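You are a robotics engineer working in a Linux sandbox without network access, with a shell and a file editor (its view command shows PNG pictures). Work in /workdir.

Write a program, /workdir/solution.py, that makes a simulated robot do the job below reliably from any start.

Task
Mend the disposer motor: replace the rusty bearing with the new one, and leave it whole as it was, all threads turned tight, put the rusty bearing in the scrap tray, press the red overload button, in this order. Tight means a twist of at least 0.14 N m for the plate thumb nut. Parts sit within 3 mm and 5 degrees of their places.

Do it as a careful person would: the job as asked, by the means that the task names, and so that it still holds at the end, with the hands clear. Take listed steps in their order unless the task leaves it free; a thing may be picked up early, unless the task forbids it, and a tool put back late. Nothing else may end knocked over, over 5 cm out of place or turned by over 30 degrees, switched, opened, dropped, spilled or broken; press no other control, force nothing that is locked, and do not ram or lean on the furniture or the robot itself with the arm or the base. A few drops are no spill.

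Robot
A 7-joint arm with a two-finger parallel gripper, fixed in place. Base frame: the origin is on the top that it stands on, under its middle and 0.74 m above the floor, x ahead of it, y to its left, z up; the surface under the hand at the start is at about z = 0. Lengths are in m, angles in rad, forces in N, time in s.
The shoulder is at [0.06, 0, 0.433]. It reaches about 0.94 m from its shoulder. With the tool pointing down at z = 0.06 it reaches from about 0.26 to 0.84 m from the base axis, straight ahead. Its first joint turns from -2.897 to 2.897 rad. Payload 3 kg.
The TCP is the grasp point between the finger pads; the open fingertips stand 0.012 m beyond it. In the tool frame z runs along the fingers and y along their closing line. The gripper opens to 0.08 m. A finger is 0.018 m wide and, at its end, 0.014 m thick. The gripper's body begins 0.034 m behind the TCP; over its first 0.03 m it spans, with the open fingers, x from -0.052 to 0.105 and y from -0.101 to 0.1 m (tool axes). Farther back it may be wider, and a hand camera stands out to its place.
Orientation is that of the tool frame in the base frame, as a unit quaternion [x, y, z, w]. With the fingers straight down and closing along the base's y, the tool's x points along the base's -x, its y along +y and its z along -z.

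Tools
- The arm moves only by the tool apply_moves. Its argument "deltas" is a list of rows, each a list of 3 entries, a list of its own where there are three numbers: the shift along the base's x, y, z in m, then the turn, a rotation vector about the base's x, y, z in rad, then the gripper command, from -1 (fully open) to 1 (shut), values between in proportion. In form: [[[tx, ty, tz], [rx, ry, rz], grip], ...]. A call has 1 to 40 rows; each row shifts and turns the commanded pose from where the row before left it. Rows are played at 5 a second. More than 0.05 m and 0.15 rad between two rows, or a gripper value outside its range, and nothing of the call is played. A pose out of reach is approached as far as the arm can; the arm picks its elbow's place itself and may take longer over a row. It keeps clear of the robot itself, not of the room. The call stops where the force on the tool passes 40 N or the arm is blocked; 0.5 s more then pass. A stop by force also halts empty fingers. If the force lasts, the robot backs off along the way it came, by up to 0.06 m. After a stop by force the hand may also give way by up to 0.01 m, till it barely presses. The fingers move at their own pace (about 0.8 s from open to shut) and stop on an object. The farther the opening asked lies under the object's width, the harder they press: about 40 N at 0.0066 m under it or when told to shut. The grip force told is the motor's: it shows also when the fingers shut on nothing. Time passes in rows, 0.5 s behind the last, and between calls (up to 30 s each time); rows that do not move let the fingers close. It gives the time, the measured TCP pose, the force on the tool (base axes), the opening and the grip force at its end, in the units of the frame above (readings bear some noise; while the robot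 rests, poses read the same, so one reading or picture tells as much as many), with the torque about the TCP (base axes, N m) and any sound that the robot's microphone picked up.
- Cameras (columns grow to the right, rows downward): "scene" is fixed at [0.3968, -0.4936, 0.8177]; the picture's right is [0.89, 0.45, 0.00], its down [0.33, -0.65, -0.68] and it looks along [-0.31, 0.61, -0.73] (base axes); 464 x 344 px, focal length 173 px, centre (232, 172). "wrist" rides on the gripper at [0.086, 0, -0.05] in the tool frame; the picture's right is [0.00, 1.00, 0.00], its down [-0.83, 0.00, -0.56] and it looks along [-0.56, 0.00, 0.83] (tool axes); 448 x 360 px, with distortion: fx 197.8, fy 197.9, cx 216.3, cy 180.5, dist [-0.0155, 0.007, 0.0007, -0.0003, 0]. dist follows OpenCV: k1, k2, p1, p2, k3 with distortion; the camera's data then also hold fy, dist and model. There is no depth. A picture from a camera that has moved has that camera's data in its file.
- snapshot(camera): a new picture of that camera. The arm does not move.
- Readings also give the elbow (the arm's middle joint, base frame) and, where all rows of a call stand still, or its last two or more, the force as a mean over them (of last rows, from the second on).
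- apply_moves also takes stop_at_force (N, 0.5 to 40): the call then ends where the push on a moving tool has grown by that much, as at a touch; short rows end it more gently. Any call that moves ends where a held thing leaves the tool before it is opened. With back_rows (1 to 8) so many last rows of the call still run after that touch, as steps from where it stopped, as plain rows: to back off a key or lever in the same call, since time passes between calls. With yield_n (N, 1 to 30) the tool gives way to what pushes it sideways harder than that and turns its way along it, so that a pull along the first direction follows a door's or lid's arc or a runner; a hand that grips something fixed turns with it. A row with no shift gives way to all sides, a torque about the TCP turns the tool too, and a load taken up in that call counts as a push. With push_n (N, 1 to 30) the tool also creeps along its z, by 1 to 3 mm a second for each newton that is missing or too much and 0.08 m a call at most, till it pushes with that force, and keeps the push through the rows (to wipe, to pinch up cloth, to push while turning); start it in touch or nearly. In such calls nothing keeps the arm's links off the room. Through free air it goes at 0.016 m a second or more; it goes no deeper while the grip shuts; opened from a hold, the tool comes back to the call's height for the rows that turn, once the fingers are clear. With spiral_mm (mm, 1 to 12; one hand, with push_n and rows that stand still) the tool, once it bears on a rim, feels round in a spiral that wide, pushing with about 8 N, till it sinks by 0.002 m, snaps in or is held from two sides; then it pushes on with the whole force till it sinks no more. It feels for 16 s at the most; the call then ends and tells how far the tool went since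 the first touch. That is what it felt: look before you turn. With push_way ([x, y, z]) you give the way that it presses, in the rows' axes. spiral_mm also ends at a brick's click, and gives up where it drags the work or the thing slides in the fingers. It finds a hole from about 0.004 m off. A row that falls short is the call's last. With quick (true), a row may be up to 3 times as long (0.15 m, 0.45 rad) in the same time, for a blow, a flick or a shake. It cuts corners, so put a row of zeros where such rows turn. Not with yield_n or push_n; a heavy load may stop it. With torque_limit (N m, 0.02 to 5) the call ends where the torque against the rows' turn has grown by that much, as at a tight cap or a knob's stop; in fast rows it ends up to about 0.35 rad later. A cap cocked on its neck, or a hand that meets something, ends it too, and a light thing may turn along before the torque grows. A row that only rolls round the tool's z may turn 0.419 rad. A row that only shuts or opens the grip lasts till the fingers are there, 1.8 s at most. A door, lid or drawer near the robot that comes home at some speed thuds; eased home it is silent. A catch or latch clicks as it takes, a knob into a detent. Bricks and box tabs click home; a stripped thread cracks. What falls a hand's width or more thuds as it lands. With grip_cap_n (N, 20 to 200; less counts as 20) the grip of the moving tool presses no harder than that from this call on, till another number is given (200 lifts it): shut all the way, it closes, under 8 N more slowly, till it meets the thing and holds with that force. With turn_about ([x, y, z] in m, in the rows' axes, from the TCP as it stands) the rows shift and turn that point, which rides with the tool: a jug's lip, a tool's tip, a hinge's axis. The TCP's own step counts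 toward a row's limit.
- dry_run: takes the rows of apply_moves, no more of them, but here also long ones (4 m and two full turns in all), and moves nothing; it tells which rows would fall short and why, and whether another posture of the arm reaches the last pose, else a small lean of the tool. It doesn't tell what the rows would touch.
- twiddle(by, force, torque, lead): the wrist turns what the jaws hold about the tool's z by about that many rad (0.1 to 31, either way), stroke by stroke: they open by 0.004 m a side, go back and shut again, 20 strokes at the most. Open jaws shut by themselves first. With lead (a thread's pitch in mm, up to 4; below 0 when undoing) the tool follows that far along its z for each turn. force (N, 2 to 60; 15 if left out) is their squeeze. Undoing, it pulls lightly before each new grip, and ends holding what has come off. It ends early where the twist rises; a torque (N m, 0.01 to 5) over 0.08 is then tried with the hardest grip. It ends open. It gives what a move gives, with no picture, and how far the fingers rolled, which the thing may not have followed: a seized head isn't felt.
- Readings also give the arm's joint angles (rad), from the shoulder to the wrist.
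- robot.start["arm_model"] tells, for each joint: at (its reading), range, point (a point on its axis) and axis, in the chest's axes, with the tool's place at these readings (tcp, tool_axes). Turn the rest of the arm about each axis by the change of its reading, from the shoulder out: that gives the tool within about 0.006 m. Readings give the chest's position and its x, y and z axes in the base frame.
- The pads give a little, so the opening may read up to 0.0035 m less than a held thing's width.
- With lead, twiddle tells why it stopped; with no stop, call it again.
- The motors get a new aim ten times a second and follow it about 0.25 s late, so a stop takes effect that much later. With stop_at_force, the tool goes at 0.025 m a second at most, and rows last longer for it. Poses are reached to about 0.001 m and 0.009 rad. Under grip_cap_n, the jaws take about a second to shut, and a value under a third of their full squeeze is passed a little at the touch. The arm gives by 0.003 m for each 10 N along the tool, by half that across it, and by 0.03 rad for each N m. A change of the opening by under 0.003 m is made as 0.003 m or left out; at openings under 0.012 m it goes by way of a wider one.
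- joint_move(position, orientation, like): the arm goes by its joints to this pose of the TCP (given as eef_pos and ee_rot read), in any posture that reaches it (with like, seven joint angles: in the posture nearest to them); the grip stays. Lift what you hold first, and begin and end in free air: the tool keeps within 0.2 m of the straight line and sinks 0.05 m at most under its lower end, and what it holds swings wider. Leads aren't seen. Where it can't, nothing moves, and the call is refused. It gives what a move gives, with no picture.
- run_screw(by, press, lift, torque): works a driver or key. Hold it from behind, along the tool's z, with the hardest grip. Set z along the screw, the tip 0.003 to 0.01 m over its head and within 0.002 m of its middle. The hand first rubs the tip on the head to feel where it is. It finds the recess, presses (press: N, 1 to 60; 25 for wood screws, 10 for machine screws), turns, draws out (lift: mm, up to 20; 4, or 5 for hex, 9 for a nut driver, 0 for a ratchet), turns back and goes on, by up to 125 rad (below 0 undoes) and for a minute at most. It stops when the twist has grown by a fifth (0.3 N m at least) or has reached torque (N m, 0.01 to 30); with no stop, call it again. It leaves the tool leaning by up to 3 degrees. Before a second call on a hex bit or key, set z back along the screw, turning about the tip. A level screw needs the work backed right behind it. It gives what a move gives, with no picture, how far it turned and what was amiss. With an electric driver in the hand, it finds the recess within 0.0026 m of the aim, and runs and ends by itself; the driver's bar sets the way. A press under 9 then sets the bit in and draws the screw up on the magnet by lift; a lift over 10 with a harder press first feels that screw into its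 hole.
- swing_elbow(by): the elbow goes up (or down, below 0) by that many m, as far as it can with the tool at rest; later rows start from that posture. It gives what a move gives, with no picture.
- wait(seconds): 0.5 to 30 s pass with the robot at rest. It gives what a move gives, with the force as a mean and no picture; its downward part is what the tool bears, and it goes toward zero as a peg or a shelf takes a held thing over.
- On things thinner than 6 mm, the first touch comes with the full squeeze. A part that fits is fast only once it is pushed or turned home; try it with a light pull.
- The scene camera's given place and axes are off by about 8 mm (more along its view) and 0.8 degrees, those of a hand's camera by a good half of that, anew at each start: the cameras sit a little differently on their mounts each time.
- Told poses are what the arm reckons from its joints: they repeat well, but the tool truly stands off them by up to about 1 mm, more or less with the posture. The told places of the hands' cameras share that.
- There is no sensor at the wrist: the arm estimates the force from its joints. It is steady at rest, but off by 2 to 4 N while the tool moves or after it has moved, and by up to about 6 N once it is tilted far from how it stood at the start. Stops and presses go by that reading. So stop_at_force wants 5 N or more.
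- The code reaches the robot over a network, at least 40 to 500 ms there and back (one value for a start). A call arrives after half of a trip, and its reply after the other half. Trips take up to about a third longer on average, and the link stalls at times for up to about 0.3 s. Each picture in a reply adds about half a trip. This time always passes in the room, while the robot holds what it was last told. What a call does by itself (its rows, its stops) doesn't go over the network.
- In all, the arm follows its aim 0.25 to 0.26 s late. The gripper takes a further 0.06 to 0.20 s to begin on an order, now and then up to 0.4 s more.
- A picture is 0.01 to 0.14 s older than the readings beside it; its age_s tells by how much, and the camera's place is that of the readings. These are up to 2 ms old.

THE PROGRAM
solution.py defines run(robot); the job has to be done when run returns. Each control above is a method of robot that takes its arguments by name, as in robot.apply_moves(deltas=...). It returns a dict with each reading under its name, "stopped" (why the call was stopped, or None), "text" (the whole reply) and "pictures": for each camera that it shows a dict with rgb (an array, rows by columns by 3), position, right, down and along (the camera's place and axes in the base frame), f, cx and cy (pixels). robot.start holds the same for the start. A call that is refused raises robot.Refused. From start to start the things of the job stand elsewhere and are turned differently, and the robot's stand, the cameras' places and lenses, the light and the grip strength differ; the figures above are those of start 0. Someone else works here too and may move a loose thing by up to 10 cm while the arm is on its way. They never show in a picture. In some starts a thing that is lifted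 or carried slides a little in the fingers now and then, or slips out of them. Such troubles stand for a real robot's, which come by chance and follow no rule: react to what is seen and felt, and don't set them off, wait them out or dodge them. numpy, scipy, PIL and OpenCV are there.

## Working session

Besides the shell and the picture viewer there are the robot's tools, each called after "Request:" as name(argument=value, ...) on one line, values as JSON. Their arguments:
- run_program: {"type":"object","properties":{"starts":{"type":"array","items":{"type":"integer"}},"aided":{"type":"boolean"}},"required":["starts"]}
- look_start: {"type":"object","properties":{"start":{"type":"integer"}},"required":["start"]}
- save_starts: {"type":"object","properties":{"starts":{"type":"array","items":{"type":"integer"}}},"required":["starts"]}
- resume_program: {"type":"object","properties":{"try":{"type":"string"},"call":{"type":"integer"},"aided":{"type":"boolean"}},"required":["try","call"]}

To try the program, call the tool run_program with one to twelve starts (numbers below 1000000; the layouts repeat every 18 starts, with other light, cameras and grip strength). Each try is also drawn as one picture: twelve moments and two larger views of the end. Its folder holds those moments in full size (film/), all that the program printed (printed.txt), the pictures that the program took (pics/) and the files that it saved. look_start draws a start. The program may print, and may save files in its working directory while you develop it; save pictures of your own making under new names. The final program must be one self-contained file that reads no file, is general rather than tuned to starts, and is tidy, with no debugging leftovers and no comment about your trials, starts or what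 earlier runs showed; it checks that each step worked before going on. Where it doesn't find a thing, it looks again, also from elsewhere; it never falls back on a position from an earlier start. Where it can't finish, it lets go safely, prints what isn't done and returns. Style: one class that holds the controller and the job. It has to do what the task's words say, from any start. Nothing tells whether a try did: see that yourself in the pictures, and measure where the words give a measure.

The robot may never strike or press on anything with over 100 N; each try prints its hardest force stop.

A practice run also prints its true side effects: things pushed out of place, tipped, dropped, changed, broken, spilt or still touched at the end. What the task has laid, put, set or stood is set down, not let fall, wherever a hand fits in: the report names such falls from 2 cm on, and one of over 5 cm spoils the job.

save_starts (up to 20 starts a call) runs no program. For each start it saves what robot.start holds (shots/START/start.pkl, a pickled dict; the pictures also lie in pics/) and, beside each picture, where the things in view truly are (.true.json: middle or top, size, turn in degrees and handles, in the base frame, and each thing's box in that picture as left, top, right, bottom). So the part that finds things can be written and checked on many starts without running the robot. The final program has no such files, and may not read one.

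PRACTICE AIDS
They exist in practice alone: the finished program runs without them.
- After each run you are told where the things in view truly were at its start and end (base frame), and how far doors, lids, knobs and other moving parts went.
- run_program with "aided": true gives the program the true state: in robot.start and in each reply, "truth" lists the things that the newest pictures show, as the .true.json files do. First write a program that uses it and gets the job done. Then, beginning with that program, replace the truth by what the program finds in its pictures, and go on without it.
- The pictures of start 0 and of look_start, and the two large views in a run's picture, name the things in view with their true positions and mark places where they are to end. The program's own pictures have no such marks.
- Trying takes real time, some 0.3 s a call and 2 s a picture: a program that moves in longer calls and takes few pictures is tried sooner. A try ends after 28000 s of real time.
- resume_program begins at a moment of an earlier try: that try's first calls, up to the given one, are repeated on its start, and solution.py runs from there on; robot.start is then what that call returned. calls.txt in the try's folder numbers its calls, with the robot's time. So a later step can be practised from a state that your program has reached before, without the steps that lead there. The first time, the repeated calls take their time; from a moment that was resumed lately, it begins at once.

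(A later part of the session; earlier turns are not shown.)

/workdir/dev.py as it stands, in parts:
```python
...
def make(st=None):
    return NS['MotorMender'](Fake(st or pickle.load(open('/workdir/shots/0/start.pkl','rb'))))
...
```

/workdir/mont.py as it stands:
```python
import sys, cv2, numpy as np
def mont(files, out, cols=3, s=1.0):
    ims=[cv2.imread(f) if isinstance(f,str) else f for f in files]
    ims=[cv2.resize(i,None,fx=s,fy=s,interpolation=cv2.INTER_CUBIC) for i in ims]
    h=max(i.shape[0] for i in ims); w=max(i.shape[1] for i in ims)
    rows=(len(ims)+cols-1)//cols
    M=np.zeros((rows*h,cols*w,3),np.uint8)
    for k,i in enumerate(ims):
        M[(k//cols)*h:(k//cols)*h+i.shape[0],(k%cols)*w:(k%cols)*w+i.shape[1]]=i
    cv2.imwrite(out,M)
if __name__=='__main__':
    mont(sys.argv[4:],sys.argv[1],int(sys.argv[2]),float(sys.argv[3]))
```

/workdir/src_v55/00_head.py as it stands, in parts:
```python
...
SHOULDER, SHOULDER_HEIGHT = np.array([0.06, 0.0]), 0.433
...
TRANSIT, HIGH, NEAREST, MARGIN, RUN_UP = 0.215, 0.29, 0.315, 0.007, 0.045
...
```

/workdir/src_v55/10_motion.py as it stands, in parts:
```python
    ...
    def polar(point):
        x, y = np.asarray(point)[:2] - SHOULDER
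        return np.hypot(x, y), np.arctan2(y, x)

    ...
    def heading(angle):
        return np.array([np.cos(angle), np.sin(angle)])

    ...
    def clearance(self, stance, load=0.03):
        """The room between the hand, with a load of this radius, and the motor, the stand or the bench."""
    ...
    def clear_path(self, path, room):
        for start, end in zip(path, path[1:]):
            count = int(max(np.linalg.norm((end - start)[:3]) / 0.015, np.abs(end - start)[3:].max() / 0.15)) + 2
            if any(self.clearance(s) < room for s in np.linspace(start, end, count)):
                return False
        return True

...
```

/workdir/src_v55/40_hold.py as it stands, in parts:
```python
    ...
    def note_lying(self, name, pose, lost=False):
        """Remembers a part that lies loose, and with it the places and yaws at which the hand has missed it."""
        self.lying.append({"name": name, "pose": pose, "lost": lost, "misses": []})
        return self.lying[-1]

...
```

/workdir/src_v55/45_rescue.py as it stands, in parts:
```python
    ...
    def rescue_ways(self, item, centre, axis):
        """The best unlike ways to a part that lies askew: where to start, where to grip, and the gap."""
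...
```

```bash
cd /workdir && grep -a "^.*G " runs/057_start136/log.txt | head -120; cat runs/057_start136/printed.txt | head -30
```

```text
G 0.00 0.00 c=0.006 cramped=1 would fall short: row 4, 5, 6, 7, 8 (row 4: the arm would meet the robot's body; short by 0.025 m and 0.593 rad; no clear posture reaches the last pose from here; it does with the tool turned by [0.0, 0.524, 0.0] rad about the base axes)
G 0.00 0.20 c=0.006 cramped=1 would fall short: row 4, 5, 6, 7, 8 (row 4: the arm would meet the robot's body; short by 0.025 m and 0.559 rad; no clear posture reaches the last pose from here; it does with the tool turned by [-0.105, 0.506, 0.0] rad about the base axes)
G 0.00 0.40 c=0.006 cramped=1 would fall short: row 3, 4, 5, 6, 7 (row 3: the arm would meet the robot's body; short by 0.015 m and 0.332 rad; no clear posture reaches the last pose from here; it does with the tool turned by [-0.209, 0.489, 0.0] rad about the base axes)
G 0.00 0.60 c=0.006 cramped=1 would fall short: row 3, 4, 5, 6, 7 (row 3: the arm would meet the robot's body; short by 0.016 m and 0.297 rad; no clear posture reaches the last pose from here)
G 0.00 0.80 c=0.006 cramped=1 would fall short: row 3, 4, 5, 6, 7 (row 3: the arm would meet the robot's body; short by 0.016 m and 0.279 rad; no clear posture reaches the last pose from here)
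G 0.00 1.00 c=0.006 cramped=1 would fall short: row 3, 4, 5, 6 (row 3: the arm would meet the robot's body; short by 0.037 m and 0.628 rad; no clear posture reaches the last pose from here)
G 0.00 1.20 c=0.006 cramped=1 would fall short: row 3, 4, 5, 6 (row 3: the arm would meet the robot's body; short by 0.037 m and 0.559 rad; no clear posture reaches the last pose from here)
G 0.00 1.40 c=0.006 cramped=1 would fall short: row 3, 4, 5, 6 (row 3: the arm would meet the robot's body; short by 0.037 m and 0.506 rad; no clear posture reaches the last pose from here)
G 0.00 1.60 c=0.006 cramped=1 would fall short: row 2, 3, 4, 5 (row 2: the arm would meet the robot's body; short by 0.025 m and 0.314 rad; no clear posture reaches the last pose from here)
G 0.00 1.80 c=0.006 cramped=1 would fall short: row 2, 3, 4, 5 (row 2: the arm would meet the robot's body; short by 0.025 m and 0.279 rad; no clear posture reaches the last pose from here)
G 0.00 2.00 c=0.006 cramped=1 would fall short: row 2, 3, 4, 5 (row 2: the arm would meet the robot's body; short by 0.025 m and 0.244 rad; no clear posture reaches the last pose from here)
G 0.00 2.20 c=0.006 cramped=1 would fall short: row 2, 3, 4 (row 2: the arm would meet the robot's body; short by 0.072 m and 0.593 rad; no clear posture reaches the last pose from here)
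G 0.00 2.40 c=0.006 cramped=1 would fall short: row 1, 2, 3, 4 (row 1: the arm would meet the robot's body; short by 0.017 m and 0.122 rad; no clear posture reaches the last pose from here)
G 0.00 2.60 c=0.006 cramped=1 would fall short: row 1, 2, 3, 4 (row 1: the arm would meet the robot's body; short by 0.018 m and 0.105 rad; no clear posture reaches the last pose from here)
G 0.00 2.80 c=0.006 cramped=1 would fall short: row 1, 2, 3, 4 (row 1: the arm would meet the robot's body; short by 0.017 m and 0.07 rad; no clear posture reaches the last pose from here; it does with the tool turned by [-0.227, 0.471, 0.0] rad about the base axes)
G 0.00 3.00 c=0.006 cramped=1 would fall short: row 1, 2, 3, 4 (row 1: the arm would meet the robot's body; short by 0.017 m and 0.052 rad; no clear posture reaches the last pose from here; it does with the tool turned by [0.07, 0.524, 0.0] rad about the base axes)
G 0.00 3.20 c=0.006 cramped=1 would fall short: row 1, 2, 3, 4 (row 1: the arm would meet the robot's body; short by 0.017 m and 0.017 rad; no clear posture reaches the last pose from here; it does with the tool turned by [-0.035, 0.524, 0.0] rad about the base axes)
G 0.00 3.40 c=0.006 cramped=1 would fall short: row 1, 2, 3, 4 (row 1: the arm would meet the robot's body; short by 0.016 m and 0.0 rad; no clear posture reaches the last pose from here; it does with the tool turned by [-0.14, 0.506, 0.0] rad about the base axes)
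G 0.00 3.60 c=0.006 cramped=1 would fall short: row 1, 2, 3, 4 (row 1: the arm would meet the robot's body; short by 0.016 m and 0.017 rad; no clear posture reaches the last pose from here; it does with the tool turned by [-0.227, 0.471, 0.0] rad about the base axes)
G 0.00 3.80 c=0.006 cramped=1 would fall short: row 1, 2, 3, 4 (row 1: the arm would meet the robot's body; short by 0.016 m and 0.052 rad; no clear posture reaches the last pose from here)
G 0.00 4.00 c=0.006 cramped=1 would fall short: row 1, 2, 3, 4 (row 1: the arm would meet the robot's body; short by 0.016 m and 0.07 rad; no clear posture reaches the last pose from here)
G 0.00 -0.48 c=0.006 cramped=1 would fall short: row 4, 5, 6, 7, 8, 9 (row 4: the arm would meet the robot's body; short by 0.011 m and 0.297 rad; no clear posture reaches the last pose from here)
G 0.00 -0.28 c=0.006 cramped=1 would fall short: row 4, 5, 6, 7, 8, 9 (row 4: the arm would meet the robot's body; short by 0.011 m and 0.279 rad; no clear posture reaches the last pose from here; it does with the tool turned by [0.157, 0.506, 0.0] rad about the base axes)
G 0.00 -0.08 c=0.006 cramped=1 would fall short: row 4, 5, 6, 7, 8 (row 4: the arm would meet the robot's body; short by 0.025 m and 0.611 rad; no clear posture reaches the last pose from here; it does with the tool turned by [0.052, 0.524, 0.0] rad about the base axes)
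G -0.15 0.00 c=0.006 cramped=1 would fall short: row 3, 4, 5, 6, 7, 8 (row 3: the arm would meet the robot's body; short by 0.008 m and 0.192 rad; no clear posture reaches the last pose from here)
G -0.15 0.20 c=0.006 cramped=1 would fall short: row 3, 4, 5, 6, 7, 8 (row 3: the arm would meet the robot's body; short by 0.007 m and 0.157 rad; no clear posture reaches the last pose from here)
G -0.15 0.40 c=0.006 cramped=1 would fall short: row 3, 4, 5, 6, 7 (row 3: the arm would meet the robot's body; short by 0.02 m and 0.419 rad; no clear posture reaches the last pose from here)
G -0.15 0.60 c=0.006 cramped=1 would fall short: row 3, 4, 5, 6, 7 (row 3: the arm would meet the robot's body; short by 0.019 m and 0.367 rad; no clear posture reaches the last pose from here)
G -0.15 0.80 c=0.006 cramped=1 would fall short: row 3, 4, 5, 6, 7 (row 3: the arm would meet the robot's body; short by 0.017 m and 0.314 rad; no clear posture reaches the last pose from here)
G -0.15 1.00 c=0.006 cramped=1 would fall short: row 3, 4, 5, 6 (row 3: the arm would meet the robot's body; short by 0.036 m and 0.611 rad; no clear posture reaches the last pose from here)
G -0.15 1.20 c=0.006 cramped=1 would fall short: row 3, 4, 5, 6 (row 3: the arm would meet the robot's body; short by 0.035 m and 0.524 rad; no clear posture reaches the last pose from here)
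G -0.15 1.40 c=0.006 cramped=1 would fall short: row 3, 4, 5, 6 (row 3: the arm would meet the robot's body; short by 0.033 m and 0.454 rad; no clear posture reaches the last pose from here)
G -0.15 1.60 c=0.006 cramped=1 would fall short: row 2, 3, 4, 5 (row 2: the arm would meet the robot's body; short by 0.02 m and 0.262 rad; no clear posture reaches the last pose from here)
G -0.15 1.80 c=0.006 cramped=1 would fall short: row 2, 3, 4, 5 (row 2: the arm would meet the robot's body; short by 0.017 m and 0.192 rad; no clear posture reaches the last pose from here)
G -0.15 2.00 c=0.006 cramped=1 would fall short: row 2, 3, 4, 5 (row 2: the arm would meet the robot's body; short by 0.014 m and 0.14 rad; no clear posture reaches the last pose from here)
G -0.15 2.20 c=0.006 cramped=1 would fall short: row 2, 3, 4 (row 2: the arm would meet the robot's body; short by 0.059 m and 0.489 rad; no clear posture reaches the last pose from here)
G -0.15 2.40 c=0.006 cramped=1 would fall short: row 2, 3, 4 (row 2: the arm would meet the robot's body; short by 0.055 m and 0.384 rad; no clear posture reaches the last pose from here)
G -0.15 2.60 c=0.006 cramped=1 would fall short: row 2, 3, 4 (row 2: the arm would meet the robot's body; short by 0.049 m and 0.279 rad; no clear posture reaches the last pose from here; it does with the tool turned by [-0.122, 0.506, 0.052] rad about the base axes)
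G -0.15 2.80 c=0.006 cramped=1 would fall short: row 2, 4 (row 2: the arm would meet the robot's body; short by 0.043 m and 0.192 rad; no clear posture reaches the last pose from here; it does with the tool turned by [-0.227, 0.471, 0.052] rad about the base axes)
G -0.15 3.00 c=0.006 cramped=1 would fall short: row 2, 4 (row 2: the arm would meet the robot's body; short by 0.033 m and 0.087 rad; no clear posture reaches the last pose from here; it does with the tool turned by [-0.314, 0.419, 0.052] rad about the base axes)
G -0.15 3.20 c=0.006 cramped=1 would fall short: row 4 (row 4: the arm would meet the robot's body; short by 0.069 m and 0.0 rad; no clear posture reaches the last pose from here; it does with the tool turned by [-0.384, 0.349, 0.052] rad about the base axes)
G -0.15 3.40 c=0.006 cramped=1 would fall short: row 3, 4 (row 3: joint 7 at its end (1 is at the shoulder); short by 0.04 m and 0.0 rad; no clear posture reaches the last pose from here; it does with the tool turned by [-0.14, 0.506, 0.0] rad about the base axes)
G -0.15 3.60 c=0.006 cramped=1 would fall short: row 3, 4 (row 3: joint 4, 7 at its end (1 is at the shoulder); short by 0.051 m and 0.0 rad; no clear posture reaches the last pose from here; it does with the tool turned by [-0.227, 0.471, 0.0] rad about the base axes)
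G -0.15 3.80 c=0.006 cramped=1 would fall short: row 2, 3, 4 (row 2: joint 4, 7 at its end (1 is at the shoulder); short by 0.013 m and 0.035 rad; no clear posture reaches the last pose from here)
G -0.15 4.00 c=0.006 cramped=1 would fall short: row 2, 3, 4 (row 2: joint 4, 7 at its end (1 is at the shoulder); short by 0.036 m and 0.157 rad; no clear posture reaches the last pose from here)
G -0.15 -0.48 c=0.006 cramped=1 would fall short: row 4, 5, 6, 7, 8, 9 (row 4: the arm would meet the robot's body; short by 0.02 m and 0.559 rad; no clear posture reaches the last pose from here)
G -0.15 -0.28 c=0.006 cramped=1 would fall short: row 4, 5, 6, 7, 8, 9 (row 4: the arm would meet the robot's body; short by 0.019 m and 0.506 rad; no clear posture reaches the last pose from here)
G -0.15 -0.08 c=0.006 cramped=1 would fall short: row 3, 4, 5, 6, 7, 8 (row 3: the arm would meet the robot's body; short by 0.008 m and 0.192 rad; no clear posture reaches the last pose from here)
G -0.30 0.00 c=0.006 cramped=1 would fall short: row 3, 4, 5, 6, 7, 8 (row 3: the arm would meet the robot's body; short by 0.012 m and 0.279 rad; no clear posture reaches the last pose from here)
G -0.30 0.20 c=0.006 cramped=1 would fall short: row 3, 4, 5, 6, 7, 8 (row 3: the arm would meet the robot's body; short by 0.01 m and 0.227 rad; no clear posture reaches the last pose from here)
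G -0.30 0.40 c=0.006 cramped=1 would fall short: row 3, 4, 5, 6, 7 (row 3: the arm would meet the robot's body; short by 0.022 m and 0.454 rad; no clear posture reaches the last pose from here)
G -0.30 0.60 c=0.006 cramped=1 would fall short: row 3, 4, 5, 6, 7 (row 3: the arm would meet the robot's body; short by 0.02 m and 0.401 rad; no clear posture reaches the last pose from here)
G -0.30 0.80 c=0.006 cramped=1 would fall short: row 3, 4, 5, 6, 7 (row 3: the arm would meet the robot's body; short by 0.018 m and 0.332 rad; no clear posture reaches the last pose from here)
G -0.30 1.00 c=0.006 cramped=1 would fall short: row 3, 4, 5, 6 (row 3: the arm would meet the robot's body; short by 0.036 m and 0.611 rad; no clear posture reaches the last pose from here)
G -0.30 1.20 c=0.006 cramped=1 would fall short: row 3, 4, 5, 6 (row 3: the arm would meet the robot's body; short by 0.033 m and 0.524 rad; no clear posture reaches the last pose from here)
G -0.30 1.40 c=0.006 cramped=1 would fall short: row 3, 4, 5, 6 (row 3: the arm would meet the robot's body; short by 0.029 m and 0.401 rad; no clear posture reaches the last pose from here)
G -0.30 1.60 c=0.006 cramped=1 would fall short: row 3, 4, 5, 6 (row 3: the arm would meet the robot's body; short by 0.026 m and 0.332 rad; no clear posture reaches the last pose from here)
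G -0.30 1.80 c=0.006 cramped=1 would fall short: row 2, 3, 4, 5 (row 2: the arm would meet the robot's body; short by 0.008 m and 0.087 rad; no clear posture reaches the last pose from here)
G -0.30 2.00 c=0.006 cramped=1 would fall short: row 3, 4, 5 (row 3: the arm would meet the robot's body; short by 0.048 m and 0.471 rad; no clear posture reaches the last pose from here)
G -0.30 2.20 c=0.006 cramped=1 would fall short: row 3, 4, 5 (row 3: the arm would meet the robot's body; short by 0.04 m and 0.332 rad; no clear posture reaches the last pose from here)
G -0.30 2.40 c=0.006 cramped=1 would fall short: row 2, 3, 4 (row 2: the arm would meet the robot's body; short by 0.024 m and 0.175 rad; no clear posture reaches the last pose from here)
G -0.30 2.60 c=0.006 cramped=1 would fall short: row 4 (row 4: the arm would meet the robot's body; short by 0.054 m and 0.0 rad; no clear posture reaches the last pose from here; it does with the tool turned by [-0.419, 0.262, 0.157] rad about the base axes)
G -0.30 2.80 c=0.006 cramped=1 would fall short: row 4 (row 4: the arm would meet the robot's body; short by 0.04 m and 0.0 rad; no clear posture reaches the last pose from here; it does with the tool turned by [-0.105, 0.227, 0.052] rad about the base axes)
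G -0.30 3.00 c=0.006 cramped=1 would fall short: row 4 (row 4: the arm would meet the robot's body; short by 0.028 m and 0.0 rad; no clear posture reaches the last pose from here; it does with the tool turned by [-0.14, 0.209, 0.052] rad about the base axes)
G -0.30 3.20 c=0.006 cramped=1 would fall short: row 4 (row 4: the arm would meet the robot's body; short by 0.03 m and 0.0 rad; no clear posture reaches the last pose from here; it does with the tool turned by [-0.192, 0.175, 0.052] rad about the base axes)
G -0.30 3.40 c=0.006 cramped=1 would fall short: row 4 (row 4: joint 3, 7 at its end (1 is at the shoulder); short by 0.07 m and 0.0 rad; no clear posture reaches the last pose from here; it does with the tool turned by [-0.07, 0.262, 0.0] rad about the base axes)
G -0.30 3.60 c=0.006 cramped=1 would fall short: row 3, 4 (row 3: joint 3, 7 at its end (1 is at the shoulder); short by 0.01 m and 0.0 rad; no clear posture reaches the last pose from here; it does with the tool turned by [-0.122, 0.227, 0.0] rad about the base axes)
G -0.30 3.80 c=0.006 cramped=1 would fall short: row 3, 4 (row 3: joint 3, 7 at its end (1 is at the shoulder); short by 0.013 m and 0.0 rad; no clear posture reaches the last pose from here; it does with the tool turned by [-0.314, 0.419, 0.0] rad about the base axes)
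G -0.30 4.00 c=0.006 cramped=1 would fall short: row 3, 4 (row 3: joint 3, 7 at its end (1 is at the shoulder); short by 0.018 m and 0.0 rad; no clear posture reaches the last pose from here)
G -0.30 -0.48 c=0.006 cramped=1 would fall short: row 3, 4, 5, 6, 7, 8, 9 (row 3: the arm would meet the robot's body; short by 0.004 m and 0.122 rad; no clear posture reaches the last pose from here)
G -0.30 -0.28 c=0.006 cramped=1 would fall short: row 3, 4, 5, 6, 7, 8, 9 (row 3: the arm would meet the robot's body; short by 0.003 m and 0.07 rad; no clear posture reaches the last pose from here)
G -0.30 -0.08 c=0.006 cramped=1 would fall short: row 3, 4, 5, 6, 7, 8 (row 3: the arm would meet the robot's body; short by 0.012 m and 0.297 rad; no clear posture reaches the last pose from here)
G -0.45 0.00 c=0.006 cramped=1 would fall short: row 3, 4, 5, 6, 7, 8 (row 3: the arm would meet the robot's body; short by 0.014 m and 0.332 rad; no clear posture reaches the last pose from here)
G -0.45 0.20 c=0.006 cramped=1 would fall short: row 3, 4, 5, 6, 7, 8 (row 3: the arm would meet the robot's body; short by 0.012 m and 0.262 rad; no clear posture reaches the last pose from here)
G -0.45 0.40 c=0.006 cramped=1 would fall short: row 3, 4, 5, 6, 7, 8 (row 3: the arm would meet the robot's body; short by 0.009 m and 0.192 rad; no clear posture reaches the last pose from here)
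G -0.45 0.60 c=0.006 cramped=1 would fall short: row 3, 4, 5, 6, 7 (row 3: the arm would meet the robot's body; short by 0.021 m and 0.419 rad; no clear posture reaches the last pose from here)
G -0.45 0.80 c=0.006 cramped=1 would fall short: row 3, 4, 5, 6, 7 (row 3: the arm would meet the robot's body; short by 0.018 m and 0.332 rad; no clear posture reaches the last pose from here)
G -0.45 1.00 c=0.006 cramped=1 would fall short: row 3, 4, 5, 6, 7 (row 3: the arm would meet the robot's body; short by 0.015 m and 0.262 rad; no clear posture reaches the last pose from here)
G -0.45 1.20 c=0.006 cramped=1 would fall short: row 3, 4, 5, 6 (row 3: the arm would meet the robot's body; short by 0.032 m and 0.489 rad; no clear posture reaches the last pose from here)
G -0.45 1.40 c=0.006 cramped=1 would fall short: row 3, 4, 5, 6 (row 3: the arm would meet the robot's body; short by 0.027 m and 0.401 rad; no clear posture reaches the last pose from here)
G -0.45 1.60 c=0.006 cramped=1 would fall short: row 3, 4, 5, 6 (row 3: the arm would meet the robot's body; short by 0.022 m and 0.279 rad; no clear posture reaches the last pose from here)
G -0.45 1.80 c=0.006 cramped=1 would fall short: row 3, 4, 5 (row 3: joint 4 at its end (1 is at the shoulder); short by 0.047 m and 0.559 rad; no clear posture reaches the last pose from here)
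G -0.45 2.00 c=0.006 cramped=1 would fall short: row 3, 4, 5 (row 3: joint 4 at its end (1 is at the shoulder); short by 0.038 m and 0.384 rad; no clear posture reaches the last pose from here)
G -0.45 2.20 c=0.006 cramped=1 would fall short: row 3, 4, 5 (row 3: joint 4 at its end (1 is at the shoulder); short by 0.013 m and 0.122 rad; no clear posture reaches the last pose from here)
G -0.45 2.40 c=0.006 cramped=1 would fall short: row 3, 4 (row 3: the arm would meet the robot's body; short by 0.011 m and 0.0 rad; no clear posture reaches the last pose from here; it does with the tool turned by [-0.349, 0.314, 0.227] rad about the base axes)
G -0.45 2.60 c=0.006 cramped=1 would fall short: row 4 (row 4: the arm would meet the robot's body; short by 0.052 m and 0.0 rad; no clear posture reaches the last pose from here; it does with the tool turned by [-0.052, 0.244, 0.087] rad about the base axes)
G -0.45 2.80 c=0.006 cramped=1 would fall short: row 4 (row 4: the arm would meet the robot's body; short by 0.011 m and 0.0 rad; no clear posture reaches the last pose from here; it does with the tool turned by [-0.227, 0.087, 0.122] rad about the base axes)
G -0.45 3.00 c=0.006 cramped=1 every row is in reach
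G -0.45 3.20 c=0.009 cramped=1 every row is in reach
G -0.45 3.40 c=0.006 cramped=0 would fall short: row 4 (row 4: the arm would meet the robot's body; short by 0.008 m and 0.0 rad; no clear posture reaches the last pose from here; it does with the tool turned by [0.227, 0.052, -0.122] rad about the base axes)
G -0.45 3.60 c=0.006 cramped=0 would fall short: row 4 (row 4: the arm would meet the robot's body; short by 0.021 m and 0.0 rad; no clear posture reaches the last pose from here; it does with the tool turned by [0.209, 0.105, -0.122] rad about the base axes)
G -0.45 3.80 c=0.006 cramped=0 would fall short: row 4 (row 4: the arm would meet the robot's body; short by 0.051 m and 0.0 rad; no clear posture reaches the last pose from here; it does with the tool turned by [0.367, 0.279, -0.227] rad about the base axes)
G -0.45 4.00 c=0.006 cramped=0 would fall short: row 4 (row 4: the arm would meet the robot's body; short by 0.058 m and 0.0 rad; no clear posture reaches the last pose from here)
G -0.45 -0.48 c=0.006 cramped=1 would fall short: row 3, 4, 5, 6, 7, 8, 9 (row 3: the arm would meet the robot's body; short by 0.007 m and 0.192 rad; no clear posture reaches the last pose from here)
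G -0.45 -0.28 c=0.006 cramped=1 would fall short: row 3, 4, 5, 6, 7, 8, 9 (row 3: the arm would meet the robot's body; short by 0.005 m and 0.14 rad; no clear posture reaches the last pose from here)
G -0.45 -0.08 c=0.006 cramped=1 would fall short: row 3, 4, 5, 6, 7, 8 (row 3: the arm would meet the robot's body; short by 0.014 m and 0.349 rad; no clear posture reaches the last pose from here)
G -0.60 0.00 c=0.005 cramped=1 would fall short: row 3, 4, 5, 6, 7, 8 (row 3: the arm would meet the robot's body; short by 0.015 m and 0.349 rad; no clear posture reaches the last pose from here)
G -0.60 0.20 c=0.003 cramped=1 would fall short: row 3, 4, 5, 6, 7, 8 (row 3: the arm would meet the robot's body; short by 0.013 m and 0.297 rad; no clear posture reaches the last pose from here)
G -0.60 0.40 c=-0.004 cramped=1 would fall short: row 3, 4, 5, 6, 7, 8 (row 3: the arm would meet the robot's body; short by 0.01 m and 0.209 rad; no clear posture reaches the last pose from here)
G -0.60 1.40 c=-0.003 cramped=1 would fall short: row 3, 4, 5, 6 (row 3: the arm would meet the robot's body; short by 0.025 m and 0.367 rad; no clear posture reaches the last pose from here)
G -0.60 1.60 c=0.004 cramped=1 would fall short: row 3, 4, 5, 6 (row 3: joint 4 at its end (1 is at the shoulder); short by 0.018 m and 0.244 rad; no clear posture reaches the last pose from here)
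G -0.60 1.80 c=0.005 cramped=1 would fall short: row 3, 4, 5 (row 3: joint 4 at its end (1 is at the shoulder); short by 0.043 m and 0.506 rad; no clear posture reaches the last pose from here)
G -0.60 2.00 c=0.005 cramped=1 would fall short: row 3, 4, 5 (row 3: joint 4 at its end (1 is at the shoulder); short by 0.028 m and 0.279 rad; no clear posture reaches the last pose from here)
G -0.60 2.20 c=0.005 cramped=1 would fall short: row 4, 5 (row 4: the arm would meet the robot's body; short by 0.035 m and 0.0 rad; no clear posture reaches the last pose from here)
G -0.60 2.40 c=0.005 cramped=1 would fall short: row 4 (row 4: the arm would meet the robot's body; short by 0.063 m and 0.0 rad; no clear posture reaches the last pose from here; it does with the tool turned by [-0.314, 0.297, 0.297] rad about the base axes)
G -0.60 2.60 c=0.004 cramped=1 would fall short: row 4 (row 4: the arm would meet the robot's body; short by 0.049 m and 0.0 rad; no clear posture reaches the last pose from here; it does with the tool turned by [-0.192, 0.105, 0.14] rad about the base axes)
G -0.60 2.80 c=0.000 cramped=0 every row is in reach
G -0.60 3.00 c=0.000 cramped=0 every row is in reach
G -0.60 3.20 c=0.000 cramped=0 every row is in reach
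G -0.60 3.40 c=0.000 cramped=0 every row is in reach
G -0.60 3.60 c=0.000 cramped=0 every row is in reach
G -0.60 3.80 c=0.005 cramped=0 would fall short: row 4 (row 4: the arm would meet the robot's body; short by 0.048 m and 0.0 rad; no clear posture reaches the last pose from here; it does with the tool turned by [-0.227, 0.052, 0.105] rad about the base axes)
G -0.60 4.00 c=0.005 cramped=0 would fall short: row 4 (row 4: the arm would meet the robot's body; short by 0.056 m and 0.0 rad; no clear posture reaches the last pose from here; it does with the tool turned by [0.279, 0.332, -0.297] rad about the base axes)
G -0.60 -0.48 c=0.005 cramped=1 would fall short: row 3, 4, 5, 6, 7, 8, 9 (row 3: the arm would meet the robot's body; short by 0.009 m and 0.244 rad; no clear posture reaches the last pose from here)
G -0.60 -0.28 c=0.005 cramped=1 would fall short: row 3, 4, 5, 6, 7, 8, 9 (row 3: the arm would meet the robot's body; short by 0.007 m and 0.175 rad; no clear posture reaches the last pose from here)
G -0.60 -0.08 c=0.005 cramped=1 would fall short: row 3, 4, 5, 6, 7, 8 (row 3: the arm would meet the robot's body; short by 0.016 m and 0.384 rad; no clear posture reaches the last pose from here)
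G 0.15 0.00 c=0.006 cramped=1 would fall short: row 8 (row 8: the arm would meet the robot's body; short by 0.024 m and 0.0 rad; no clear posture reaches the last pose from here; it does with the tool turned by [0.0, 0.524, 0.0] rad about the base axes)
G 0.15 0.20 c=0.006 cramped=1 would fall short: row 8 (row 8: the arm would meet the robot's body; short by 0.024 m and 0.0 rad; no clear posture reaches the last pose from here; it does with the tool turned by [-0.105, 0.506, 0.0] rad about the base axes)
G 0.15 0.40 c=0.006 cramped=1 would fall short: row 7 (row 7: the arm would meet the robot's body; short by 0.048 m and 0.0 rad; no clear posture reaches the last pose from here; it does with the tool turned by [-0.209, 0.489, 0.0] rad about the base axes)
G 0.15 0.60 c=0.006 cramped=1 would fall short: row 3, 4, 5, 6, 7 (row 3: the arm would meet the robot's body; short by 0.005 m and 0.087 rad; no clear posture reaches the last pose from here)
```

```bash
cd /workdir && cat dev.py | head -60; grep -a "every row" runs/057_start136/log.txt; sed -n 1,400p src/35_lost.py | grep -n "def " ; grep -n "def relief" -A28 src/*.py; grep -n "def head_room" -A14 src/*.py
```

```text
import numpy as np, cv2, pickle, glob, time
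from scipy.spatial.transform import Rotation
from mont import mont
np.set_printoptions(suppress=True,linewidth=200)
def source(): return ''.join(open(f).read() for f in sorted(glob.glob('/workdir/src/*.py')))
NS={}
exec(compile(source(),'sol','exec'),NS)
globals().update({k:v for k,v in NS.items() if k.isupper()})
class Fake:
    def __init__(s,st): s.start=st
def make(st=None):
    return NS['MotorMender'](Fake(st or pickle.load(open('/workdir/shots/0/start.pkl','rb'))))
def draw(M,view,rgb,shape,pose,S=3,held=False,box=None,mount=None):
    im=cv2.resize(rgb[:,:,::-1],None,fx=S,fy=S,interpolation=cv2.INTER_CUBIC)
    _,px,_=M.edges(view,shape,pose,mount,held=held)
    for p in px: cv2.circle(im,tuple(np.round((p+.5)*S-.5).astype(int)),1,(0,255,0),-1)
    if box is not None:
        c=px.mean(0) if len(px) else np.array([216,180]); a=np.clip((c-box/2).astype(int),0,[448-box,360-box])*S; im=im[a[1]:a[1]+box*S,a[0]:a[0]+box*S]
    return im
G -0.45 3.00 c=0.006 cramped=1 every row is in reach
G -0.45 3.20 c=0.009 cramped=1 every row is in reach
G -0.60 2.80 c=0.000 cramped=0 every row is in reach
G -0.60 3.00 c=0.000 cramped=0 every row is in reach
G -0.60 3.20 c=0.000 cramped=0 every row is in reach
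G -0.60 3.40 c=0.000 cramped=0 every row is in reach
G -0.60 3.60 c=0.000 cramped=0 every row is in reach
G 0.45 0.00 c=0.007 cramped=1 every row is in reach
G 0.45 0.20 c=0.007 cramped=0 every row is in reach
G 0.45 0.40 c=0.007 cramped=0 every row is in reach
G 0.45 -0.28 c=0.007 cramped=1 every row is in reach
G 0.45 -0.08 c=0.007 cramped=1 every row is in reach
G 0.60 0.00 c=0.000 cramped=0 every row is in reach
G 0.60 0.20 c=0.000 cramped=0 every row is in reach
G 0.60 0.40 c=0.000 cramped=0 every row is in reach
G 0.60 -0.28 c=0.000 cramped=0 every row is in reach
G 0.60 -0.08 c=0.000 cramped=0 every row is in reach
G 0.80 0.00 c=-0.001 cramped=0 every row is in reach
G 0.80 0.60 c=0.000 cramped=0 every row is in reach
G 0.80 -0.48 c=0.000 cramped=0 every row is in reach
G 0.80 -0.28 c=0.000 cramped=0 every row is in reach
G 0.80 -0.08 c=0.000 cramped=0 every row is in reach
4:    def unit(vectors):
7:    def evidence(self, view, colour, blur):
15:    def ring_scores(self, view, evidence, shape, centres, axes, count):
58:    def relief(self, points, margin):
74:    def known_parts(self):
78:    def resting(self, shape, places, axes, margin):
93:    def propped(self):
104:    def guesses(self, views, layers, shape, place, radius):
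127:    def locate(self, views, item, place, radius):
134:        def scores(layers, centres, axes, count):
145:        def likely(centres, axes):
src/35_lost.py:58:    def relief(self, points, margin):
src/35_lost.py-59-        """The height of the known things under the points; a margin widens what stands up."""
src/35_lost.py-60-        local = (points[..., :2] - self.motor[:2]) @ self.turn(self.motor)[:2, :2]
src/35_lost.py-61-        heights = BOARD_TOP * (np.abs(local) < np.add(HOUSING["boxes"][0][1:4:2], margin)).all(-1)
src/35_lost.py-62-        for colour, tray in self.trays.items():
src/35_lost.py-63-            local = (points[..., :2] - tray["middle"]) @ self.unit(tray["sides"]).T
src/35_lost.py-64-            outside = (np.abs(local) - np.linalg.norm(tray["sides"], axis=1) / 2).max(-1)
src/35_lost.py-65-            heights = np.maximum(heights, TRAY_RIMS[colour] * (np.abs(outside + 0.001) < 0.0025 + margin))
src/35_lost.py-66-        rings = [(*self.placed(self.motor, (x, y, 0))[:2], *rest) for x, y, *rest in RELIEF]
src/35_lost.py-67-        rings += [(*place[:2], -1, c[3], place[2] + c[2]) for name, place in self.known_parts()
src/35_lost.py-68-                  for c in PARTS[name]["circles"] if c[:2] == (0, 0)]
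src/35_lost.py-69-        for x, y, inner, outer, top in rings:
src/35_lost.py-70-            radius = np.hypot(points[..., 0] - x, points[..., 1] - y)
src/35_lost.py-71-            heights = np.maximum(heights, top * ((radius > inner - margin) & (radius < outer + margin)))
src/35_lost.py-72-        return heights
src/35_lost.py-73-
src/35_lost.py-74-    def known_parts(self):
src/35_lost.py-75-        return ([(name, self.seat(seat)) for seat, name in self.fitted.items()]
src/35_lost.py-76-                + [(item["name"], item["pose"][:3]) for item in self.lying if not item["lost"]])
src/35_lost.py-77-
src/35_lost.py-78-    def resting(self, shape, places, axes, margin):
src/35_lost.py-79-        """How high the centre of a part with this axis lies when it is lowered onto each place."""
src/35_lost.py-80-        radius, half = shape["circles"][0][3], shape["height"] / 2
src/35_lost.py-81-        around = self.heading(np.arange(12) * np.pi / 6).T
src/35_lost.py-82-        top = shape["circles"][0][2] - half
src/35_lost.py-83-        points = np.vstack([np.column_stack([r * around, np.full(12, z)])
src/35_lost.py-84-                            for r, z in ((radius, -half), (0.65 * radius, -half), (radius, top))])
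src/35_lost.py-85-        up = axes * np.where(axes[:, 2:] < 0, -1, 1)
src/35_lost.py-86-        across = self.unit(np.cross(up, (1e-4, 0, 1)))
src/30_find.py:281:    def head_room(self, point):
src/30_find.py-282-        """How far the point is from unknown things, and from the bench's edges that may have a wall behind them."""
src/30_find.py-283-        if not self.bench:
src/30_find.py-284-            return 0.0
src/30_find.py-285-        return self.bench["head room"][np.linalg.norm(self.bench["points"] - point[:2], axis=1).argmin()]
src/30_find.py-286-
src/30_find.py-287-    def free_spots(self, name):
src/30_find.py-288-        """Places on the bench for a part, the best first: near the motor, in easy reach, clear of everything."""
src/30_find.py-289-        points = self.bench["points"]
src/30_find.py-290-        half = MOTOR_RADIUS if name == "plate" else 0.025
src/30_find.py-291-        reach = np.linalg.norm(points - SHOULDER, axis=1)
src/30_find.py-292-        away = np.linalg.norm(points - self.motor[:2], axis=1)
src/30_find.py-293-        sideways = np.abs((points - self.motor[:2]) @ self.heading(self.polar(self.motor)[1] + np.pi / 2))
src/30_find.py-294-        room = np.minimum(self.bench["room"], self.bench["inside"] - 0.005) - half
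src/30_find.py-295-        cost = (np.abs(away - 0.215) + 0.3 * np.abs(reach - 0.5) + 3 * np.maximum(0.34 - reach, 0)
```

```bash
cd /workdir && ls runs/056_start136 | head; grep -an "Error\|trouble\|RAISE\|raise" runs/056_start136/log.txt | head -40; cat tracer.py
```

```text
calls.txt
film
film.png
pics
printed.txt
solution.py


# ---- development tracer
import pickle as _pk, traceback as _tb
_LOG = open("log.txt", "w"); _LOOKS = []; _DEPTH = [0]; _N = [0]; _TRUTH = [None]
def _fmt(v):
        if "lab" in v: return "view%d" % v.get("n", -1)
        if "circles" in v: return "shape"
        return "{" + ",".join(f"{k}:{_fmt(x)}" for k, x in v.items()) + "}"
    if isinstance(v, np.ndarray): return "[" + " ".join("%.4f" % x for x in v.ravel()[:9]) + "]"
    if isinstance(v, (list, tuple)): return "(" + ",".join(_fmt(x) for x in v[:6]) + ")"
    if isinstance(v, (float, np.floating)): return "%.4g" % v
    return str(v)[:160]
def _say(*a): print(" " * _DEPTH[0] + " ".join(map(str, a)), file=_LOG, flush=True)
class _Robot:
    def __init__(s, r, m): s._r = r; s._m = m; s.start = r.start; s.Refused = r.Refused
    def __getattr__(s, name):
        def call(**k):
            try: r = getattr(s._r, name)(**k)
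            except s.Refused as e:
                _say("REFUSED", name, str(e)[:300], {a: np.round(b, 2).tolist() for a, b in k.items() if a != "deltas"}); raise
            _N[0] += 1
            if name == "snapshot":
                M = s._m[0]
                _LOOKS.append(dict(n=_N[0], state={a: b for a, b in M.state.items() if a not in ("pictures", "truth")}, mount=M.mount.copy(), motor=None if M.motor is None else M.motor.copy(), held=M.held, hold=M.hold, fitted=dict(M.fitted), lying=[dict(i, misses=list(i["misses"])) for i in M.lying], truth=r.get("truth")))
                tr = [(t["name"][-14:], t.get("centre"), t.get("yaw")) + ((t["tilt"],) if t.get("tilt") else ()) for t in r.get("truth") or [] if not any(w in t["name"] for w in ("leaflet", "shirt"))]
                _say(f"#{_N[0]} snap", *tr)
            elif name == "dry_run":
                _say(f"#{_N[0]} dry", r["text"][:330].replace("\n", " "))
            else:
                opt = {a: b for a, b in k.items() if a != "deltas"}
                txt = [l for l in r["text"].split("\n") if l.strip() and not l.startswith(("chest", "elbow", "joint", "clock", "eef_pos", "ee_rot", "force:", "torque:", "finger_gap", "gripper_force", "mean force", "stops so"))]
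                _say(f"#{_N[0]} {name[:5]} t={r['clock']:.0f} n={len(k.get('deltas', []))} {opt or ''} p={_fmt(np.array(r['eef_pos']))} f={np.round(r['force'], 1).tolist()} tz={r['torque'][2]:.2f} gap={r['finger_gap']} j={np.round(r['joint angles'], 1).tolist()}".replace(", ", ","), *txt)
            return r
        return call
def _wrap(name, both):
    f = getattr(MotorMender, name)
    def g(self, *a, **k):
        if both: _say(">", name, *[_fmt(x) for x in a if not hasattr(x, "__next__")])
        _DEPTH[0] += both
        try: r = f(self, *a, **k)
        except Exception as e:
            _say("!!", name, repr(e)); raise
        finally: _DEPTH[0] -= both
        if name == "look": r["n"] = _N[0]
        elif name == "fit":
            if _DEPTH[0] < 50: _say("fit", _fmt(a[0]), "d=", np.round((r[0] - a[2]) * 1000, 1).tolist(), "%.2f" % r[2])
        elif name == "check_hold": _say("< check_hold", r, np.round(self.hold[0] * 1000, 1), np.round(self.hold[1][:2, 2], 3))
        elif r is not None: _say("<", name, _fmt(r))
        return r
    setattr(MotorMender, name, g)
_sight = MotorMender.sightings
def _quiet(self, *a, **k):
    _DEPTH[0] += 50
    try: r = _sight(self, *a, **k)
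    finally: _DEPTH[0] -= 50
    _say("sightings", _fmt(a[0]), _fmt(r)); return r
MotorMender.sightings = _quiet
for _n in "survey calibrate take_off put_on close_on set_down search thread_on scrap press_button seated unscrew take_up rescue lay_flat doubt tighten".split():
    if hasattr(MotorMender, _n): _wrap(_n, 1)
for _n in "look fit check_hold go_down locate agreed_sighting".split(): _wrap(_n, 0)
def run(robot):
    box = []
    M = MotorMender(_Robot(robot, box)); box.append(M)
    try: (globals().get("experiment") or MotorMender.mend)(M)
    except Exception as e:
        _say(_tb.format_exc()); print("EXC", repr(e)[:150])
    _say("mount", _fmt(M.mount))
    _pk.dump(_LOOKS, open("looks.pkl", "wb"))grep: runs/056_start136/log.txt: No such file or directory
```

```bash
cd /workdir && cat > t80.py <<'EOF'
from dev import *
M=make()
M.motor = np.array([0.39953, 0.15053, 0, -0.1036, 0, 0]); M.calibrated=True; M.fitted={}
item=M.note_lying("new bearing", np.array([0.1768,0.1419,0.0,0,0,0]), lost=True)
centre=np.array([0.1768,0.1419,0.0055]); axis=np.array([0,0,1.0])
M.head_room=lambda p:0.2
ways=M.rescue_ways(item,centre,axis)
for start,stance,gap in ways:
    ok=[]
    radius, angle = M.polar(start)
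    for height,swing in [(TRANSIT,0)]+[(h,s) for s in (0,-.5,.5) for h in (.16,.12,.09)]:
        entry = SHOULDER + max(radius, NEAREST) * M.heading(angle + swing)
        way = [np.r_[entry, max(TRANSIT, start[2]), start[3:]], np.r_[start[:2], max(height, start[2]), start[3:]], start]
        ok.append(int(M.clear_path([*way,start],MARGIN)))
    print(np.round(stance,3), gap, "%.4f %.4f"%(M.clearance(stance,0),M.clearance(start)), ok)
EOF
python3 t80.py; sed -n 255,420p runs/056_start136/calls.txt | cut -c1-220 | grep -v dry_run | head -60
```

```text
[0.177 0.142 0.012 3.18  0.   ] 0.049 0.0063 0.0088 [1, 1, 1, 1, 1, 0, 0, 1, 1, 1]
[ 0.177  0.142  0.012 -0.059  0.   ] 0.049 0.0063 0.0091 [1, 1, 1, 1, 1, 0, 0, 1, 1, 1]
[ 0.177  0.142  0.013  3.18  -0.12 ] 0.049 0.0063 0.0141 [1, 1, 1, 0, 1, 0, 0, 1, 1, 1]
[ 0.177  0.142  0.014  3.18  -0.25 ] 0.049 0.0063 0.0112 [1, 1, 0, 0, 1, 0, 0, 1, 1, 1]
[ 0.177  0.142  0.014  3.475 -0.25 ] 0.049 0.0063 0.0131 [1, 1, 1, 0, 1, 0, 0, 1, 1, 1]
[ 0.177  0.142  0.014 -0.256  0.25 ] 0.049 0.0063 0.0099 [1, 1, 1, 1, 1, 0, 0, 1, 1, 1]
[0.177 0.142 0.014 0.039 0.25 ] 0.049 0.0063 0.0329 [1, 1, 1, 1, 1, 0, 0, 1, 1, 1]
[0.177 0.142 0.014 0.333 0.25 ] 0.049 0.0063 0.0131 [1, 1, 1, 1, 1, 0, 0, 1, 1, 1]
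[ 0.177  0.142  0.014  2.886 -0.25 ] 0.049 0.0063 0.0099 [1, 1, 0, 0, 1, 0, 0, 1, 1, 1]
[ 0.177  0.142  0.015  3.573 -0.4  ] 0.049 0.0063 0.0152 [1, 1, 1, 1, 1, 0, 0, 1, 1, 1]
[ 0.177  0.142  0.015 -0.354  0.4  ] 0.049 0.0063 0.0122 [1, 1, 1, 1, 1, 0, 0, 1, 1, 1]
[ 0.177  0.142  0.015 -0.059  0.4  ] 0.049 0.0063 0.0258 [1, 1, 1, 1, 1, 0, 0, 1, 1, 1]
[0.177 0.142 0.015 0.235 0.4  ] 0.049 0.0063 0.0225 [1, 1, 1, 1, 1, 0, 0, 1, 1, 1]
[0.177 0.142 0.015 0.53  0.4  ] 0.049 0.0063 0.0119 [1, 1, 1, 1, 1, 0, 0, 1, 1, 1]
[ 0.177  0.142  0.015  2.788 -0.4  ] 0.049 0.0063 0.0122 [1, 1, 0, 0, 1, 0, 0, 1, 1, 1]
255 439.9 s apply_moves
256 440.9 s apply_moves
257 441.9 s apply_moves
258 442.9 s apply_moves
259 444.8 s apply_moves
260 446.2 s apply_moves
261 449.1 s apply_moves
262 450.9 s apply_moves
263 455.5 s apply_moves
264 455.5 s snapshot
265 457.0 s apply_moves
266 457.0 s snapshot
267 458.0 s apply_moves
268 458.1 s snapshot
269 460.2 s apply_moves
270 461.8 s apply_moves
271 463.8 s apply_moves
272 463.8 s snapshot
273 465.9 s apply_moves
274 465.9 s snapshot
275 466.9 s apply_moves
276 467.0 s snapshot
277 470.7 s apply_moves
```

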